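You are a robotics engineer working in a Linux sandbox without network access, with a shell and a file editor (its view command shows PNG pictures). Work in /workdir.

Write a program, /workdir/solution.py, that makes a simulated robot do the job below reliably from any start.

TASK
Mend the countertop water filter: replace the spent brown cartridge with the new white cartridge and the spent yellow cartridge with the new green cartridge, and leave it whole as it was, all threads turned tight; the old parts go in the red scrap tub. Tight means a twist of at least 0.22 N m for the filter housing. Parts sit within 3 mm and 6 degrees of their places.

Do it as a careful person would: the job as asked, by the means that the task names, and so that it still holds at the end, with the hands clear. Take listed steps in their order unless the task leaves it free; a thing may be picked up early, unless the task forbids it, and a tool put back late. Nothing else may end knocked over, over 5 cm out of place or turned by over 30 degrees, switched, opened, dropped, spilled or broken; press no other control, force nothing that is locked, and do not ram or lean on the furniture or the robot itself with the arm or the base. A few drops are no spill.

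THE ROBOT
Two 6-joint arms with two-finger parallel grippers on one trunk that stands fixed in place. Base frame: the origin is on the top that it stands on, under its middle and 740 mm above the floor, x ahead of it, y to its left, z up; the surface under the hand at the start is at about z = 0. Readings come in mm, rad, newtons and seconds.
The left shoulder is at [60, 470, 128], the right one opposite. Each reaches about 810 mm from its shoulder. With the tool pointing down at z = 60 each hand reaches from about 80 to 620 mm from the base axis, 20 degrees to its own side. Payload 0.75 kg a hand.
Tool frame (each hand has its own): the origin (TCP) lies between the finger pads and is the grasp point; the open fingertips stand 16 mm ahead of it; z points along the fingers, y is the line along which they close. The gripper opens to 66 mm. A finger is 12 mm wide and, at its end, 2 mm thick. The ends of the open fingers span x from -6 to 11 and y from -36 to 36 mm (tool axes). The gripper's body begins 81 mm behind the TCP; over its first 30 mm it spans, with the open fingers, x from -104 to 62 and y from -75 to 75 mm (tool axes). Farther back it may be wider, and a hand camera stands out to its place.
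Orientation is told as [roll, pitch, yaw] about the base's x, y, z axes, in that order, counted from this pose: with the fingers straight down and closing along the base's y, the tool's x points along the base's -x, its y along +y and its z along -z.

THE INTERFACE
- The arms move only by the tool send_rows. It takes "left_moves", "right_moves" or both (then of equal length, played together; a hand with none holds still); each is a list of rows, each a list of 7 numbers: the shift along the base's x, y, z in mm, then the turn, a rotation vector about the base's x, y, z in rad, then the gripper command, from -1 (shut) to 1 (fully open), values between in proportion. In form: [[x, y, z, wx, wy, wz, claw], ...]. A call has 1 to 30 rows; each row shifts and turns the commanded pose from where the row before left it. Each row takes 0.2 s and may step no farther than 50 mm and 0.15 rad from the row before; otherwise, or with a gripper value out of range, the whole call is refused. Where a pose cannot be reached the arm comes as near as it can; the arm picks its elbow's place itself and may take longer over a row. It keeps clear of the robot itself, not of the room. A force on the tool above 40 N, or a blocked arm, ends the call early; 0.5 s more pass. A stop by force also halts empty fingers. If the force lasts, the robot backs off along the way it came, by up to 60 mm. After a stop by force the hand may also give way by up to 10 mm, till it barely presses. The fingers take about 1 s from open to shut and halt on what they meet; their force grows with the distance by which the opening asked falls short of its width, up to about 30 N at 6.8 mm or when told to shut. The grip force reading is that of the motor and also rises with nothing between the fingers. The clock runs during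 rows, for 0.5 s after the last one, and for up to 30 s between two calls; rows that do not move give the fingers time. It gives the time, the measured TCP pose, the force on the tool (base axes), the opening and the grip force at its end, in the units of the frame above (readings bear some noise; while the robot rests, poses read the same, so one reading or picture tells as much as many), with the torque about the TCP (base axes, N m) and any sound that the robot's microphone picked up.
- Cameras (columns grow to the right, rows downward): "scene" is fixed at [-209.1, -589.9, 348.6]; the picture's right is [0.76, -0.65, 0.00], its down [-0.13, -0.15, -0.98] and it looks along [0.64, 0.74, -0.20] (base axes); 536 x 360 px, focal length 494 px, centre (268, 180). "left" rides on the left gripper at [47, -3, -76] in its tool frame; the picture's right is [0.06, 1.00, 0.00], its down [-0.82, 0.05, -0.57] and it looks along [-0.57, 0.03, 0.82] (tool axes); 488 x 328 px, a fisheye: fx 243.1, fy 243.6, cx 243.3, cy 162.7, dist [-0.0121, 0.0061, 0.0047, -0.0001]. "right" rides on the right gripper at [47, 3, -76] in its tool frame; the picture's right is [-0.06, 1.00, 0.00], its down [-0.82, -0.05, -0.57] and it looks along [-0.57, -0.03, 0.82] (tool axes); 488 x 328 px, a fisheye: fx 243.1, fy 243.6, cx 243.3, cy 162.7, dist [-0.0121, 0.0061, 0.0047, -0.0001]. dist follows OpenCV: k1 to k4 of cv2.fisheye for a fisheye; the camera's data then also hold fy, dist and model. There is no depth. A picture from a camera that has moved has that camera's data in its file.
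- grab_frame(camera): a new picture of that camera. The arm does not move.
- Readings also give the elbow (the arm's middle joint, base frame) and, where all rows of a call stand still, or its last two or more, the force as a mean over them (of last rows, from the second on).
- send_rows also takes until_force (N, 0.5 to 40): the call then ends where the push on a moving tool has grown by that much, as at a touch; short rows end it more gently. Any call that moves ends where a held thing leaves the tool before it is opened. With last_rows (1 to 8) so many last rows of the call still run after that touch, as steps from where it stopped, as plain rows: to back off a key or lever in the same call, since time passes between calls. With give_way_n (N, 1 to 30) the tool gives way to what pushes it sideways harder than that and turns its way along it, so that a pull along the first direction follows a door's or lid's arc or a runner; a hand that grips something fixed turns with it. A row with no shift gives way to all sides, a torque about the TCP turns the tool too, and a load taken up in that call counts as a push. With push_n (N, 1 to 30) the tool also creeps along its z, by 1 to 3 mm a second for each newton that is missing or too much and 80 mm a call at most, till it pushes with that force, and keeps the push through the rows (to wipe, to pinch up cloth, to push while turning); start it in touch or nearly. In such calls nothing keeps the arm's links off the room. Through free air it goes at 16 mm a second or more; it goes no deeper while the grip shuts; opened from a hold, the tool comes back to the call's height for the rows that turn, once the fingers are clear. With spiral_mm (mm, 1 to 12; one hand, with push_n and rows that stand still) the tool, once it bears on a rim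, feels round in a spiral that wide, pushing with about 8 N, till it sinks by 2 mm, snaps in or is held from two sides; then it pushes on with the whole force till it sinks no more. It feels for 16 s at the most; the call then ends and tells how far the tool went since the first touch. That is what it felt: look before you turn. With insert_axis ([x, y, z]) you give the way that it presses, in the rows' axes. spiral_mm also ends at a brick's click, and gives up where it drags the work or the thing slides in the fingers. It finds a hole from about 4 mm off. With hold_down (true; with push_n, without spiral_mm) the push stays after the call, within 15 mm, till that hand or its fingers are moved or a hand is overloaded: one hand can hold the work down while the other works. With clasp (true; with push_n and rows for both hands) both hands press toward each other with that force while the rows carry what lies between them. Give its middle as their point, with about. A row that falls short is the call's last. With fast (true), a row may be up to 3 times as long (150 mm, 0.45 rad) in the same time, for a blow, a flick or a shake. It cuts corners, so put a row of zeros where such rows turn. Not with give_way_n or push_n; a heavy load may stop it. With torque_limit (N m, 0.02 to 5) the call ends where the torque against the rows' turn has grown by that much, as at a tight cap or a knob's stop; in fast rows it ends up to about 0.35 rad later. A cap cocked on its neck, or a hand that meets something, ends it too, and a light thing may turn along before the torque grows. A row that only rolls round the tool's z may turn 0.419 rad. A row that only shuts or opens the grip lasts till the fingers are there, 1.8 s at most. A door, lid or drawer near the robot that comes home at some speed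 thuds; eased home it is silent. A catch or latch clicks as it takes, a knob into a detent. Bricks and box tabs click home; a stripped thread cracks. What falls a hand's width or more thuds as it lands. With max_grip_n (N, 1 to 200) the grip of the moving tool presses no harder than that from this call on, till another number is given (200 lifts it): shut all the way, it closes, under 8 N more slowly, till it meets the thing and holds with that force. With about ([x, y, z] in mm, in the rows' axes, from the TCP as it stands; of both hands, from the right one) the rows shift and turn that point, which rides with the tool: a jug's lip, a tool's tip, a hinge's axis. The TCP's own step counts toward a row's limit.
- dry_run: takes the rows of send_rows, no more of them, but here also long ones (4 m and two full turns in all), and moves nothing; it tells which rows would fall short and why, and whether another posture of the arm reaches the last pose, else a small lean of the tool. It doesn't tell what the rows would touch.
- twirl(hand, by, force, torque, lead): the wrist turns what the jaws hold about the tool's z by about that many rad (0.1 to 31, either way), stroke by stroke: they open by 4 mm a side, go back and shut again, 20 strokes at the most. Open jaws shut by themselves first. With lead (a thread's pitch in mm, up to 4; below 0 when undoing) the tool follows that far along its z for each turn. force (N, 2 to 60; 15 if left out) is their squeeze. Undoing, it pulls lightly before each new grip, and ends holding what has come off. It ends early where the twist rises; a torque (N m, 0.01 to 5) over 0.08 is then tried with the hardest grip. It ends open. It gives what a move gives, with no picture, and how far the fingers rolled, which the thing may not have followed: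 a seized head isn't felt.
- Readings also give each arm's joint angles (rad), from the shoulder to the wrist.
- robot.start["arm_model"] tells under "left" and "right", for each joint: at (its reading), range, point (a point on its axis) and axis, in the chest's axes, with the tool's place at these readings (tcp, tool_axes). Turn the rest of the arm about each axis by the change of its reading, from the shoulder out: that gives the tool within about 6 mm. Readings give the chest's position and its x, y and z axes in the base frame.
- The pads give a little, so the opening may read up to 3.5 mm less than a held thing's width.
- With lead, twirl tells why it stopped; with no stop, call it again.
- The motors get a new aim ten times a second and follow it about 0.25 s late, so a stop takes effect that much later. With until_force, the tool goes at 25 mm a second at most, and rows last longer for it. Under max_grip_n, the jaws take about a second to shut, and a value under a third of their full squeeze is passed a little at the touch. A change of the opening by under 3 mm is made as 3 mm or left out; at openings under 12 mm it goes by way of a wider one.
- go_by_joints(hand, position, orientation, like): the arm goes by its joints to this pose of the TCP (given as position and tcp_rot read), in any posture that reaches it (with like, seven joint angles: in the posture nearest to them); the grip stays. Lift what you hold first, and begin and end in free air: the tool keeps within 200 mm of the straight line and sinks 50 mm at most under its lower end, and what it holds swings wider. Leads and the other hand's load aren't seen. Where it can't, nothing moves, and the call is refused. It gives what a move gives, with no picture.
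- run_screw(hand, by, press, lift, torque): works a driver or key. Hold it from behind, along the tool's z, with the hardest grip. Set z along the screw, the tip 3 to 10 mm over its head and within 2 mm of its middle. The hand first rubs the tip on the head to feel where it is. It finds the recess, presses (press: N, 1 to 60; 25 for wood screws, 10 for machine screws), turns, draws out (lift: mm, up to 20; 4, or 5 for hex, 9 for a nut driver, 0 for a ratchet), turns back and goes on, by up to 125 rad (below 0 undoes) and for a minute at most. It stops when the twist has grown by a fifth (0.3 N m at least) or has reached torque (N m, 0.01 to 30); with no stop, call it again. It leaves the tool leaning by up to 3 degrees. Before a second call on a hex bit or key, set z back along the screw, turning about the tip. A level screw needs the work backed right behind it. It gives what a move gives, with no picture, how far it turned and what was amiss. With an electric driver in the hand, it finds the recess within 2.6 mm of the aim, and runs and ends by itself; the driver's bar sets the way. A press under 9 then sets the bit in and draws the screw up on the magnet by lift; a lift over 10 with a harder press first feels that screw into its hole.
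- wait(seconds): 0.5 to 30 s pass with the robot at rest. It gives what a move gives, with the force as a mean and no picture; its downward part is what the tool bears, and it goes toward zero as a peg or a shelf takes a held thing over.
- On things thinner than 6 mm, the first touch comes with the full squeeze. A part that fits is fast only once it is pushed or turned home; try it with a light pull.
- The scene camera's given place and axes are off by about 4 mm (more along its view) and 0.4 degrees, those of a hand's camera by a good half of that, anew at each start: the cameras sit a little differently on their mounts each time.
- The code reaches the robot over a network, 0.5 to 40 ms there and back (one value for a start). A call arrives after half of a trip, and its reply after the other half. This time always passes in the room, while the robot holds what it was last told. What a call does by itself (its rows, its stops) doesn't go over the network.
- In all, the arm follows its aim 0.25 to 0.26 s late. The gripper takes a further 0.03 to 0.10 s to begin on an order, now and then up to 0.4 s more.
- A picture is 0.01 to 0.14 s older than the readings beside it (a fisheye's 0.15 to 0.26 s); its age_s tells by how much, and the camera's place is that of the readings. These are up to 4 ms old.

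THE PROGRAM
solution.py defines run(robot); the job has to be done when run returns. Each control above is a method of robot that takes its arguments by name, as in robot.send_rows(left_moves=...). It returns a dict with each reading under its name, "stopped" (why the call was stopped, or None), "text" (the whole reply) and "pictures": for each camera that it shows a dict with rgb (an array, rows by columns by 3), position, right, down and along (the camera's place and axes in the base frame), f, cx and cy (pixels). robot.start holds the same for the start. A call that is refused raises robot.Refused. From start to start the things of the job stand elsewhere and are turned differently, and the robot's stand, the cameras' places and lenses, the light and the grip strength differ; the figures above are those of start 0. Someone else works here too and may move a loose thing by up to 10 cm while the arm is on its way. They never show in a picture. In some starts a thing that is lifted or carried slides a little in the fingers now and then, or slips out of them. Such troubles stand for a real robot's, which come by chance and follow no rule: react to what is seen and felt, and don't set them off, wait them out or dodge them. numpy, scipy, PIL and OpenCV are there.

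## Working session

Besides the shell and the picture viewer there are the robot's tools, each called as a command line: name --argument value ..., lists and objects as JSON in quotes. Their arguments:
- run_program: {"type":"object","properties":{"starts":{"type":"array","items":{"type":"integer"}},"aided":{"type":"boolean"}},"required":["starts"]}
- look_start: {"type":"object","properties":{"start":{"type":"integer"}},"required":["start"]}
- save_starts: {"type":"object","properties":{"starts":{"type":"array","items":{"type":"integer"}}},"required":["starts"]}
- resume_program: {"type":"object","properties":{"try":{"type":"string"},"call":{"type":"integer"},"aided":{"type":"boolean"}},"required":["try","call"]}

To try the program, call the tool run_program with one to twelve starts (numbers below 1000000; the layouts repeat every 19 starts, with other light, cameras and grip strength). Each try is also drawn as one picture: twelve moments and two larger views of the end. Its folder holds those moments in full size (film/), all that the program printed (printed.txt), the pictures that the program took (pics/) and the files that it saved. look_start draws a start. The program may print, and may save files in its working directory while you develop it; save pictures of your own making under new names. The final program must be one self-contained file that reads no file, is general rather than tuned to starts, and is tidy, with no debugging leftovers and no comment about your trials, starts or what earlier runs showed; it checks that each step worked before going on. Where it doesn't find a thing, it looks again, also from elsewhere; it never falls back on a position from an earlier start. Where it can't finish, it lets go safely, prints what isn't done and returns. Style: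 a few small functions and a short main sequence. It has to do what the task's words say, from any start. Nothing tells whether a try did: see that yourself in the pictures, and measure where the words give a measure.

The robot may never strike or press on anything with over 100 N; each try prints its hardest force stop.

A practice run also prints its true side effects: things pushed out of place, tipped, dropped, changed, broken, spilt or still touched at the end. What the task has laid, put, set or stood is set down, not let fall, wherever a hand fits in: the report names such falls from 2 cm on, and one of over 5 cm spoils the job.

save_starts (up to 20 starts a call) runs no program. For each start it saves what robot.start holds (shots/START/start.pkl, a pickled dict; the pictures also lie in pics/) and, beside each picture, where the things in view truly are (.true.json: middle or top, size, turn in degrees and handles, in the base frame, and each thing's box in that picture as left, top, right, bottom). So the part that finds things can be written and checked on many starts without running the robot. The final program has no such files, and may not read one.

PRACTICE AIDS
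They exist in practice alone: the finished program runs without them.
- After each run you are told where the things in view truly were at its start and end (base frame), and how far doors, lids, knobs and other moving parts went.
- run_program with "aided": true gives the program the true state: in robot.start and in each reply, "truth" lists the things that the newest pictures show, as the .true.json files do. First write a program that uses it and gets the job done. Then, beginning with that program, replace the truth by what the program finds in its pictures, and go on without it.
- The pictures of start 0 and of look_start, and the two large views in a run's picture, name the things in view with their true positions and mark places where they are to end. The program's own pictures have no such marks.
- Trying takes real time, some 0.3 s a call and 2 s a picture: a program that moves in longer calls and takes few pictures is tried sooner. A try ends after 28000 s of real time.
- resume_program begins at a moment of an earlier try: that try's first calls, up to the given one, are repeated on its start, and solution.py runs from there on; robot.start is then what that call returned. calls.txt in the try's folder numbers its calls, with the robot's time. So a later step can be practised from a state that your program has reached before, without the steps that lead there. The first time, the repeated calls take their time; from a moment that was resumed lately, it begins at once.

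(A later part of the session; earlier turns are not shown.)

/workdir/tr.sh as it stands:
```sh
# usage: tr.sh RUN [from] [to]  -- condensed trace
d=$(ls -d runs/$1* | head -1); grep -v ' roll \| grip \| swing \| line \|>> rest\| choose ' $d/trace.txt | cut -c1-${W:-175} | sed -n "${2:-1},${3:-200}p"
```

View /workdir/runs/013_start0/film.png

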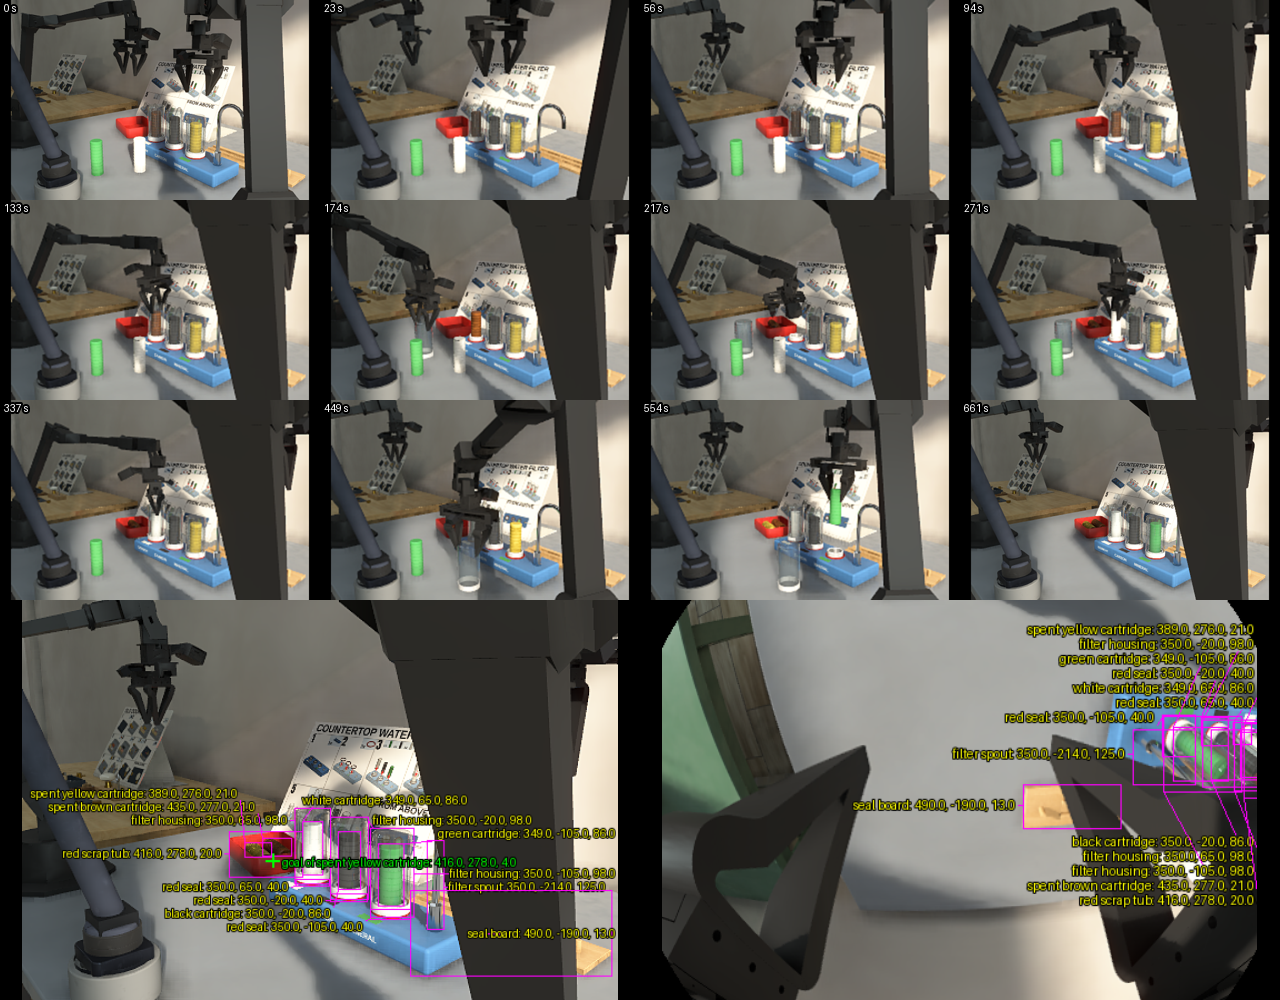

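```bash
cd /workdir && W=200 sh tr.sh 013_start0 1 260
```

```text
[0 t=0] >> survey 
[42 t=35]     align 6 True filter [350. -28.] 0.9 fit 275/0.91 err [ 0. -8.]
[42 t=35]     align 6 True filter [353.8 -11.1] 0.8 fit 692/0.91 err [3.8 8.9]
[42 t=35]     align 6 True filter [354.7 -24.3] -0.2 fit 380/0.96 err [ 4.7 -4.3]
[42 t=35]     align 6 True filter [349.5 -24.4] 0.3 fit 810/0.93 err [-0.5 -4.4]
[42 t=35]     align 12 True filter [349.2 -18.8] 0.3 fit 1506/0.92 err [-0.8  1.2]
[42 t=35]     tub 12 True 0.60 [414.  278.    1.3] [([419.0, 275.0, 20.0], -106.0)]
[58 t=71]     align 16 True filter [349.7 -18.9] 0.4 fit 2234/0.93 err [-0.3  1.1]
[73 t=98]     align 20 True filter [352.2 -19.7] -0.0 fit 2851/0.92 err [2.2 0.3]
[73 t=98]     tub 12 True 0.60 [418.  274.    1.3] [([419.0, 275.0, 20.0], -106.0)]
[73 t=98]     find_loose white cartridge 12 450 True [np.float64(0.6)] None est [223.1 -16.6  47.5] tilt 0.0 err [ 1.1 -0.6 -0.5] truetilt 0
[73 t=98]     find_loose green cartridge 12 450 True [np.float64(0.83)] None est [125.2  44.9  47.5] tilt 0.0 err [ 1.2 -0.1 -0.5] truetilt 0
[73 t=98] >> open_housing left brown
[73 t=98] >> unscrew left housing of the brown cartridge
[76 t=112]     align 1 True filter [352.  -18.8] -0.1 fit 133/0.84 err [2.  1.2]
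[78 t=114]        settle l 1 p [352.7  65.7 179.1] tip z 179.1 miss [ 0.5 -0.5  2.1] 0.3 F [1.0, 1.0, -5.4] T [-0.1, -0.13, -0.06] j6 -0.36 gap 66.1 
[79 t=115]        settle l 0 p [352.4  66.1 141.9] tip z 141.9 miss [ 0.2 -0.1  2.9] 0.3 F [8.2, -11.1, 2.7] T [0.1, 0.07, -0.06] j6 -0.36 gap 66.1 
[97 t=157]     hold housing of the brown cartridge 0.78 [  4.1  -1.  104.1] -1.2 gap 53.3 est [352.2  63.7 194.7] tilt 0.9 err [ 3.2 -0.3 -1.3] truetilt 1
[97 t=157] >> park left
[97 t=157]       margin -15
[97 t=157]       margin -6
[102 t=168]     hold housing of the brown cartridge 0.76 [  3.4  -1.2 103.9] -0.7 gap 53.3 est [199.6 141.8  98.2] tilt 0.7 err [ 0.6 -0.2  0.2] truetilt 2
[105 t=172]        lower l 2 p [205.1 145.  104.2] tip z 0.2  F [0.7, -2.1, 9.8] T [0.44, 0.23, 0.08] j6 1.18 gap 53.3 0.24497456901849546
[105 t=172] >> let_go left
[110 t=177]     see housing of the brown cartridge 0.59
[110 t=177]     track housing of the brown cartridge 0.59 est [203.7 143.1  56. ] tilt 0.0 err [ 1.7 -1.9  0. ] truetilt 0
[110 t=177] >> discard brown cartridge
[110 t=177] >> pick left brown cartridge
[114 t=184]     align 1 True filter [351.4 -17.8] 0.1 fit 116/0.97 err [1.4 2.2]
[117 t=187]        settle l 2 p [340.9  87.1 147.8] tip z 147.8 miss [ 1.1 -0.  -0.4] 0.2 F [0.7, -2.1, -4.9] T [-0.03, -0.21, -0.12] j6 -0.25 gap 52.9 
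[123 t=193]        settle l 5 p [351.8  67.4 117.7] tip z 117.7 miss [ 0.5  0.2 -0.3] 0.4 F [-3.6, 2.6, 0.2] T [-0.01, -0.23, -0.03] j6 -0.27 gap 52.9 
[127 t=197]     hold brown cartridge 0.72 [45.3 -1.1 65.1] -36.0 gap 30.8 est [351.2  68.2 121.2] tilt 0.2 err [1.2 0.2 0.2] truetilt 2
[127 t=197]       margin -26
[127 t=197]       margin -21
[127 t=197]       margin -26
[132 t=208]     hold brown cartridge 0.76 [44.2 -1.  65.1] -35.6 gap 30.8 est [421.  279.6  94. ] tilt 70.6 err [ 1.  -1.4 -1. ] truetilt 70
[132 t=208]     check_tub (np.int64(0), np.int64(23))
[133 t=211] >> let_go left
[138 t=216]     see brown cartridge 0.73
[138 t=216]     track brown cartridge 0.73 est [419.9 279.2  20.5] tilt 90.0 err [ 1.9 -0.8 -0.5] truetilt 90
[138 t=216] >> insert left white cartridge brown
[138 t=216] >> pick left white cartridge
[139 t=217]       margin -20
[145 t=233]     see white cartridge 0.55
[145 t=233]     track white cartridge 0.55 est [222.3 -16.2  47.5] tilt 0.0 err [ 0.3 -0.2 -0.5] truetilt 0
[146 t=234]        settle l 0 p [221.5 -16.2 117.3] tip z 117.3 miss [-0.8  0.  -0.7] 0.2 F [5.1, -15.4, 1.2] T [0.16, -0.02, -0.05] j6 2.57 gap 52.6 
[149 t=238]        settle l 2 p [221.8 -16.4  79.2] tip z 79.2 miss [-0.5 -0.1 -0.8] 0.4 F [-0.9, 1.2, 2.3] T [0.0, -0.04, -0.05] j6 2.57 gap 52.6 
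[153 t=242]     hold white cartridge 0.60 [-0.5 -0.3 77.1] 0.1 gap 30.4 est [221.  -11.4  82.6] tilt 1.5 err [ 2.  -0.4  0.6] truetilt 1
[153 t=242]       margin -15
[153 t=242]       margin -6
[153 t=242]       margin -5
[153 t=242]       margin -0
[158 t=251]     hold white cartridge 0.72 [-0.7 -0.3 77.2] 0.2 gap 30.4 est [350.9  67.4 116.5] tilt 0.4 err [0.9 0.4 0.5] truetilt 1
[158 t=251]     align 1 True filter [351.2 -19.1] 0.0 fit 139/0.91 err [1.2 0.9]
[163 t=256]        settle l 5 p [351.5  66.6 147.2] tip z 70.0 miss [0.7 0.8 1. ] 0.2 F [-9.6, 11.3, -4.2] T [-0.04, -0.14, 0.08] j6 0.95 gap 30.4 
[166 t=260]        lower l 2 p [353.9  65.2 136.8] tip z 59.7  F [3.6, -6.0, 14.7] T [0.43, 0.18, 0.11] j6 0.95 gap 30.4 21.701405690635255
[166 t=260] PRINT trying again: the white cartridge doesn't go into its socket
[166 t=260] >> recover 
[167 t=262] >> insert left white cartridge brown
[170 t=264]     hold white cartridge 0.70 [-0.1 -0.4 76.7] -0.1 gap 30.4 est [352.8  62.7 118.4] tilt 0.8 err [ 1.8 -0.3  0.4] truetilt 1
[170 t=264]     align 1 True filter [351.3 -19.4] -0.1 fit 136/0.91 err [1.3 0.6]
[172 t=266]        settle l 2 p [350.9  65.8 144.3] tip z 67.6 miss [-0.1 -0.1 -3.3] 0.2 F [3.6, -3.2, 3.6] T [0.06, 0.14, 0.04] j6 0.95 gap 30.4 
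[179 t=275]        lower l 6 p [349.9  65.4 115.2] tip z 38.6  F [4.8, -6.1, 12.1] T [0.54, 0.19, 0.1] j6 0.95 gap 30.4 0.5788529608057189
[179 t=275] >> let_go left
[184 t=280]     align 1 True filter [350.6 -19. ] -0.1 fit 176/0.90 err [0.6 1. ]
[184 t=280]     in_socket white cartridge brown 0.60
[184 t=280] >> close_housing left brown
[184 t=280] >> pick left housing of the brown cartridge
[188 t=285]     see housing of the brown cartridge 0.55
[188 t=285]     track housing of the brown cartridge 0.55 est [204.5 143.1  56. ] tilt 0.0 err [ 2.5 -1.9  0. ] truetilt 0
[189 t=286]        settle l 0 p [203.5 143.1 137.7] tip z 137.7 miss [-1.   0.   2.7] 0.5 F [0.6, -0.2, 3.6] T [0.12, 0.04, -0.12] j6 1.17 gap 66.1 
[195 t=292]        settle l 5 p [203.9 142.3  94.6] tip z 94.6 miss [-0.6 -0.8 -2.4] 0.2 F [-0.6, 3.3, 2.0] T [0.0, -0.07, -0.02] j6 1.17 gap 66.1 
[199 t=297]     hold housing of the brown cartridge 0.71 [-0.1  0.  95. ] -0.3 gap 53.3 est [203.5 144.2  94. ] tilt 0.4 err [1.5 0.2 0. ] truetilt 0
[199 t=297]       margin -19
[199 t=297]       margin -10
[199 t=297]       margin -1
[199 t=297]       margin -0
[199 t=297]       margin -1
[204 t=306]     hold housing of the brown cartridge 0.67 [ 2.1  0.1 96.2] -0.9 gap 53.3 est [349.6  64.6 198. ] tilt 0.9 err [ 0.6  1.6 -3. ] truetilt 0
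[204 t=306]     align 1 True filter [351.1 -18.1] 0.0 fit 199/0.90 err [1.1 1.9]
[206 t=308]        settle l 2 p [352.   66.3 238.2] tip z 142.0 miss [ 0.5 -0.8 -0.1] 0.2 F [10.2, -14.6, 4.4] T [-0.1, 0.02, 0.08] j6 0.95 gap 53.3 
[209 t=312]     hold housing of the brown cartridge 0.79 [ 2.  -0.  93.7] -1.1 gap 53.3 est [351.5  66.5 127.1] tilt 0.4 err [0.5 0.5 0.1] truetilt 1
[209 t=312]     align 1 True filter [351.7 -18.6] 0.1 fit 137/0.93 err [1.7 1.4]
[209 t=312]        settle l 0 p [351.7  66.8 164.8] tip z 71.1 miss [ 0.1 -0.3 -0. ] 0.4 F [7.7, -13.7, 2.2] T [0.09, 0.1, 0.15] j6 0.95 gap 53.3 
[212 t=316]        lower l 2 p [353.7  67.2 147.2] tip z 53.5  F [5.6, -6.2, 9.6] T [0.15, 0.26, -0.14] j6 0.95 gap 53.3 2.5035486099709203
[230 t=362]    ! send_rows stopped in row 18 (left hand): the torque grew by the amount asked; the commanded pose is now the measured one stopped in row 18 (left hand): the torque grew by the amount a
[230 t=362]     screw_down 19.10
[231 t=362]     tighten 0.004 0.51 53.1
[232 t=363]     tighten 0.035 0.73 53.1
[232 t=363] >> let_go left
[237 t=368]     align 1 True filter [351.5 -18.8] 0.0 fit 165/0.95 err [1.5 1.2]
[237 t=368] >> open_housing right yellow
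[237 t=368] >> unscrew right housing of the yellow cartridge
[239 t=374]       margin -26
[239 t=374]       margin -26
[239 t=374]       margin -19
[239 t=374]       margin -19
[243 t=381]     align 1 True filter [352.  -19.5] 0.1 fit 212/0.95 err [2.  0.5]
[244 t=382]        settle r 0 p [ 352.8 -104.7  176.7] tip z 176.7 miss [ 0.7 -0.2 -0.3] 0.1 F [8.7, 11.2, 2.2] T [-0.04, 0.08, 0.03] j6 0.89 gap 66.1 
[250 t=388]        settle r 5 p [ 352.4 -103.7  138.1] tip z 138.1 miss [ 0.3  0.8 -0.9] 0.5 F [6.3, 8.1, 0.0] T [-0.17, 0.0, 0.06] j6 0.89 gap 66.1 
[268 t=430]     hold housing of the yellow cartridge 0.82 [  0.9   0.3 101.1] -0.1 gap 52.4 est [ 353.9 -103.3  204.1] tilt 2.2 err [3.9 0.7 1.1] truetilt 3
[268 t=430] >> park right
[268 t=430]       margin -19
[268 t=430]       margin -13
[268 t=430]       margin -1
[268 t=430]       margin -1
[274 t=446]     hold housing of the yellow cartridge 0.75 [  2.1  -0.2 100.5] -0.7 gap 52.4 est [190.6 -91.7  98.3] tilt 0.5 err [1.6 0.3 2.3] truetilt 0
[277 t=450]        lower r 2 p [190.1 -96.  102.6] tip z 2.1  F [0.5, -0.1, 14.9] T [-0.3, 0.26, -0.05] j6 0.97 gap 52.4 2.0556013426862165
[277 t=450] >> let_go right
[282 t=456]     see housing of the yellow cartridge 0.64
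[282 t=456]     track housing of the yellow cartridge 0.64 est [188.3 -97.2  56. ] tilt 0.0 err [0.3 0.8 0. ] truetilt 0
[282 t=456] >> discard yellow cartridge
[282 t=456] >> pick left yellow cartridge
[284 t=462]       margin -19
[289 t=473]     align 1 True filter [350.4 -18.3] 0.2 fit 37/0.90 err [0.4 1.7]
[291 t=475]        settle l 1 p [328.8 -97.  148.4] tip z 148.4 miss [0.3 0.3 0.1] 0.4 F [-3.9, 12.8, -1.6] T [0.05, -0.1, 0.03] j6 1.11 gap 52.9 
[295 t=479]        settle l 3 p [ 351.4 -103.6  116.9] tip z 116.9 miss [ 0.7 -0.3 -1.1] 0.0 F [7.3, -21.5, 0.8] T [0.2, -0.04, 0.0] j6 1.09 gap 52.9 
[299 t=483]     hold yellow cartridge 0.72 [46.5  0.  63.5] -36.5 gap 30.8 est [ 351.9 -101.9  121.1] tilt 0.5 err [1.9 1.1 0.1] truetilt 0
[299 t=483]       margin -28
[299 t=483]       margin -25
[299 t=483]       margin -47
[299 t=483]       margin -24
[299 t=483]       margin -46
[299 t=483]       margin -47
[299 t=483]       margin -22
[299 t=483]       margin -47
[299 t=483]       margin -47
[299 t=483]       margin -24
[304 t=498]     hold yellow cartridge 0.81 [46.8  0.2 63.2] -36.7 gap 30.8 est [390.8 276.5 100. ] tilt 71.0 err [ 1.8  2.5 -1. ] truetilt 72
[304 t=498]     check_tub (np.int64(0), np.int64(22))
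[305 t=501] >> let_go left
[310 t=506]     see yellow cartridge 0.79
[310 t=506]     track yellow cartridge 0.79 est [389.5 273.5  20.5] tilt 90.0 err [ 0.5 -2.5 -0.5] truetilt 90
[310 t=506] >> insert right green cartridge yellow
[310 t=506] >> pick right green cartridge
[317 t=523]     see green cartridge 0.78
[317 t=523]     track green cartridge 0.78 est [125.9  44.5  47.5] tilt 0.0 err [ 1.9 -0.5 -0.5] truetilt 0
[318 t=525]        settle r 0 p [125.5  45.6 119.1] tip z 119.1 miss [-0.4  1.2  1.1] 0.1 F [1.6, 4.1, 2.6] T [-0.07, 0.09, 0.11] j6 1.70 gap 52.9 
[321 t=528]        settle r 2 p [126.3  44.1  79.6] tip z 79.6 miss [ 0.3 -0.4 -0.4] 0.5 F [0.2, -4.8, 2.1] T [-0.04, 0.08, 0.12] j6 1.71 gap 52.9 
[325 t=532]     hold green cartridge 0.84 [ 1.7 -0.2 79. ] -0.8 gap 30.8 est [125.2  42.2  74.3] tilt 1.3 err [2.2 0.2 0.3] truetilt 1
[325 t=532]       margin -11
[325 t=532]       margin -6
[325 t=532]       margin -17
[325 t=532]       margin -11
[325 t=532]       margin -15
[325 t=532]       margin -49
[330 t=543]     hold green cartridge 0.83 [ 2.6 -0.1 79.2] -1.2 gap 30.8 est [ 350.9 -103.3  113.1] tilt 0.1 err [2.9 1.7 0.1] truetilt 1
[330 t=543]     align 1 True filter [352.5 -17.8] 0.2 fit 155/0.96 err [2.5 2.2]
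[335 t=548]        settle r 5 p [ 353.7 -103.3  141. ] tip z 61.7 miss [ 0.5 -1.4 -3.8] 0.6 F [-4.3, -6.9, -2.2] T [0.13, 0.0, -0.06] j6 0.63 gap 30.8 
[338 t=551]        lower r 2 p [356.5 -99.9 138.2] tip z 59.0  F [2.9, 3.0, 14.6] T [-0.34, 0.22, 0.1] j6 0.64 gap 30.8 20.957060640858728
[338 t=551] PRINT trying again: the green cartridge doesn't go into its socket
[338 t=551] >> recover 
[339 t=554] >> insert right green cartridge yellow
[342 t=556]     hold green cartridge 0.79 [ 5.9 -0.3 77.3] -2.7 gap 30.8 est [ 352.9 -102.7  116.3] tilt 1.2 err [1.9 0.3 0.3] truetilt 3
[342 t=556]     align 1 True filter [352.3 -19.1] 0.2 fit 151/0.97 err [2.3 0.9]
[343 t=557]        settle r 1 p [ 354.9 -104.   147.5] tip z 70.0 miss [-0.2 -0.7  1.2] 0.2 F [9.4, 11.3, 0.5] T [0.01, 0.13, -0.12] j6 0.64 gap 30.8 
[349 t=564]        lower r 5 p [ 353.6 -102.3  116.5] tip z 39.1  F [2.5, 2.1, 10.6] T [-0.23, 0.24, -0.08] j6 0.64 gap 30.8 1.0515277707888657
[349 t=564] >> let_go right
[354 t=569]     align 1 True filter [351.8 -18.4] 0.2 fit 167/0.97 err [1.8 1.6]
[354 t=569]     in_socket green cartridge yellow 0.78
[354 t=569] >> close_housing right yellow
[354 t=569] >> pick right housing of the yellow cartridge
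[358 t=575]     see housing of the yellow cartridge 0.66
[358 t=575]     track housing of the yellow cartridge 0.66 est [188.3 -97.5  56. ] tilt 0.0 err [0.3 0.5 0. ] truetilt 0
[359 t=577]        settle r 0 p [187.9 -98.1 138.5] tip z 138.5 miss [-0.5 -0.6  3.5] 0.2 F [0.6, 0.7, 3.8] T [-0.1, 0.06, -0.15] j6 0.98 gap 65.9 
[360 t=578]        settle r 0 p [188.1 -97.5  96.7] tip z 96.7 miss [-0.2 -0.  -0.3] 0.2 F [0.8, 0.4, 3.0] T [-0.08, 0.08, -0.07] j6 0.97 gap 65.9 
[364 t=582]     hold housing of the yellow cartridge 0.74 [-0.7  0.3 95.6] 0.4 gap 52.4 est [189.4 -97.1  96.2] tilt 0.5 err [0.4 0.9 0.2] truetilt 0
[364 t=582]       margin -17
[364 t=582]       margin -12
[364 t=582]       margin -3
[364 t=582]       margin -3
[364 t=582]       margin -1
[364 t=582]       margin -3
[369 t=591]     hold housing of the yellow cartridge 0.78 [-1.3 -0.3 94.5] 0.3 gap 52.4 est [ 352.6 -103.2  200.6] tilt 0.5 err [ 1.6 -0.2  1.6] truetilt 1
[369 t=591]     align 1 True filter [351.9 -18.9] 0.2 fit 198/0.94 err [1.9 1.1]
[369 t=591]        settle r 0 p [ 352.  -102.6  239.1] tip z 144.6 miss [0.3 0.3 0. ] 0.5 F [9.9, 13.6, 5.1] T [-0.03, 0.13, -0.12] j6 0.90 gap 52.4 
[372 t=595]     hold housing of the yellow cartridge 0.87 [-0.7  0.3 94. ] 0.4 gap 52.4 est [ 350.8 -103.3  123.7] tilt 0.1 err [0.8 1.7 1.7] truetilt 0
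[372 t=595]     align 1 True filter [352.2 -18.5] 0.2 fit 177/0.98 err [2.2 1.5]
[373 t=596]        settle r 1 p [ 352.  -104.1  160.5] tip z 66.5 miss [ 0.4 -0.4 -1.2] 0.4 F [6.6, 9.8, -0.3] T [0.02, 0.09, -0.12] j6 0.89 gap 52.4 
[376 t=600]        lower r 2 p [ 357.1 -105.4  148.2] tip z 54.3  F [0.4, 0.6, 7.8] T [-0.03, -0.08, -0.12] j6 0.89 gap 52.4 3.2754760039622397
[394 t=648]    ! send_rows stopped in row 21 (right hand): the torque grew by the amount asked; the commanded pose is now the measured one stopped in row 21 (right hand): the torque grew by the amount
[394 t=648]     screw_down 19.34
[395 t=648]     tighten -0.001 0.27 52.4
[396 t=649]     tighten 0.017 1.04 52.6
[396 t=649] >> let_go right
[401 t=654]     align 1 True filter [351.9 -20. ] 0.1 fit 158/1.00 err [1.9 0. ]
[402 t=655]       margin -1
[402 t=655]       margin -1
[402 t=655]       margin -26
[402 t=655]       margin -26
[404 t=661] PRINT done
```

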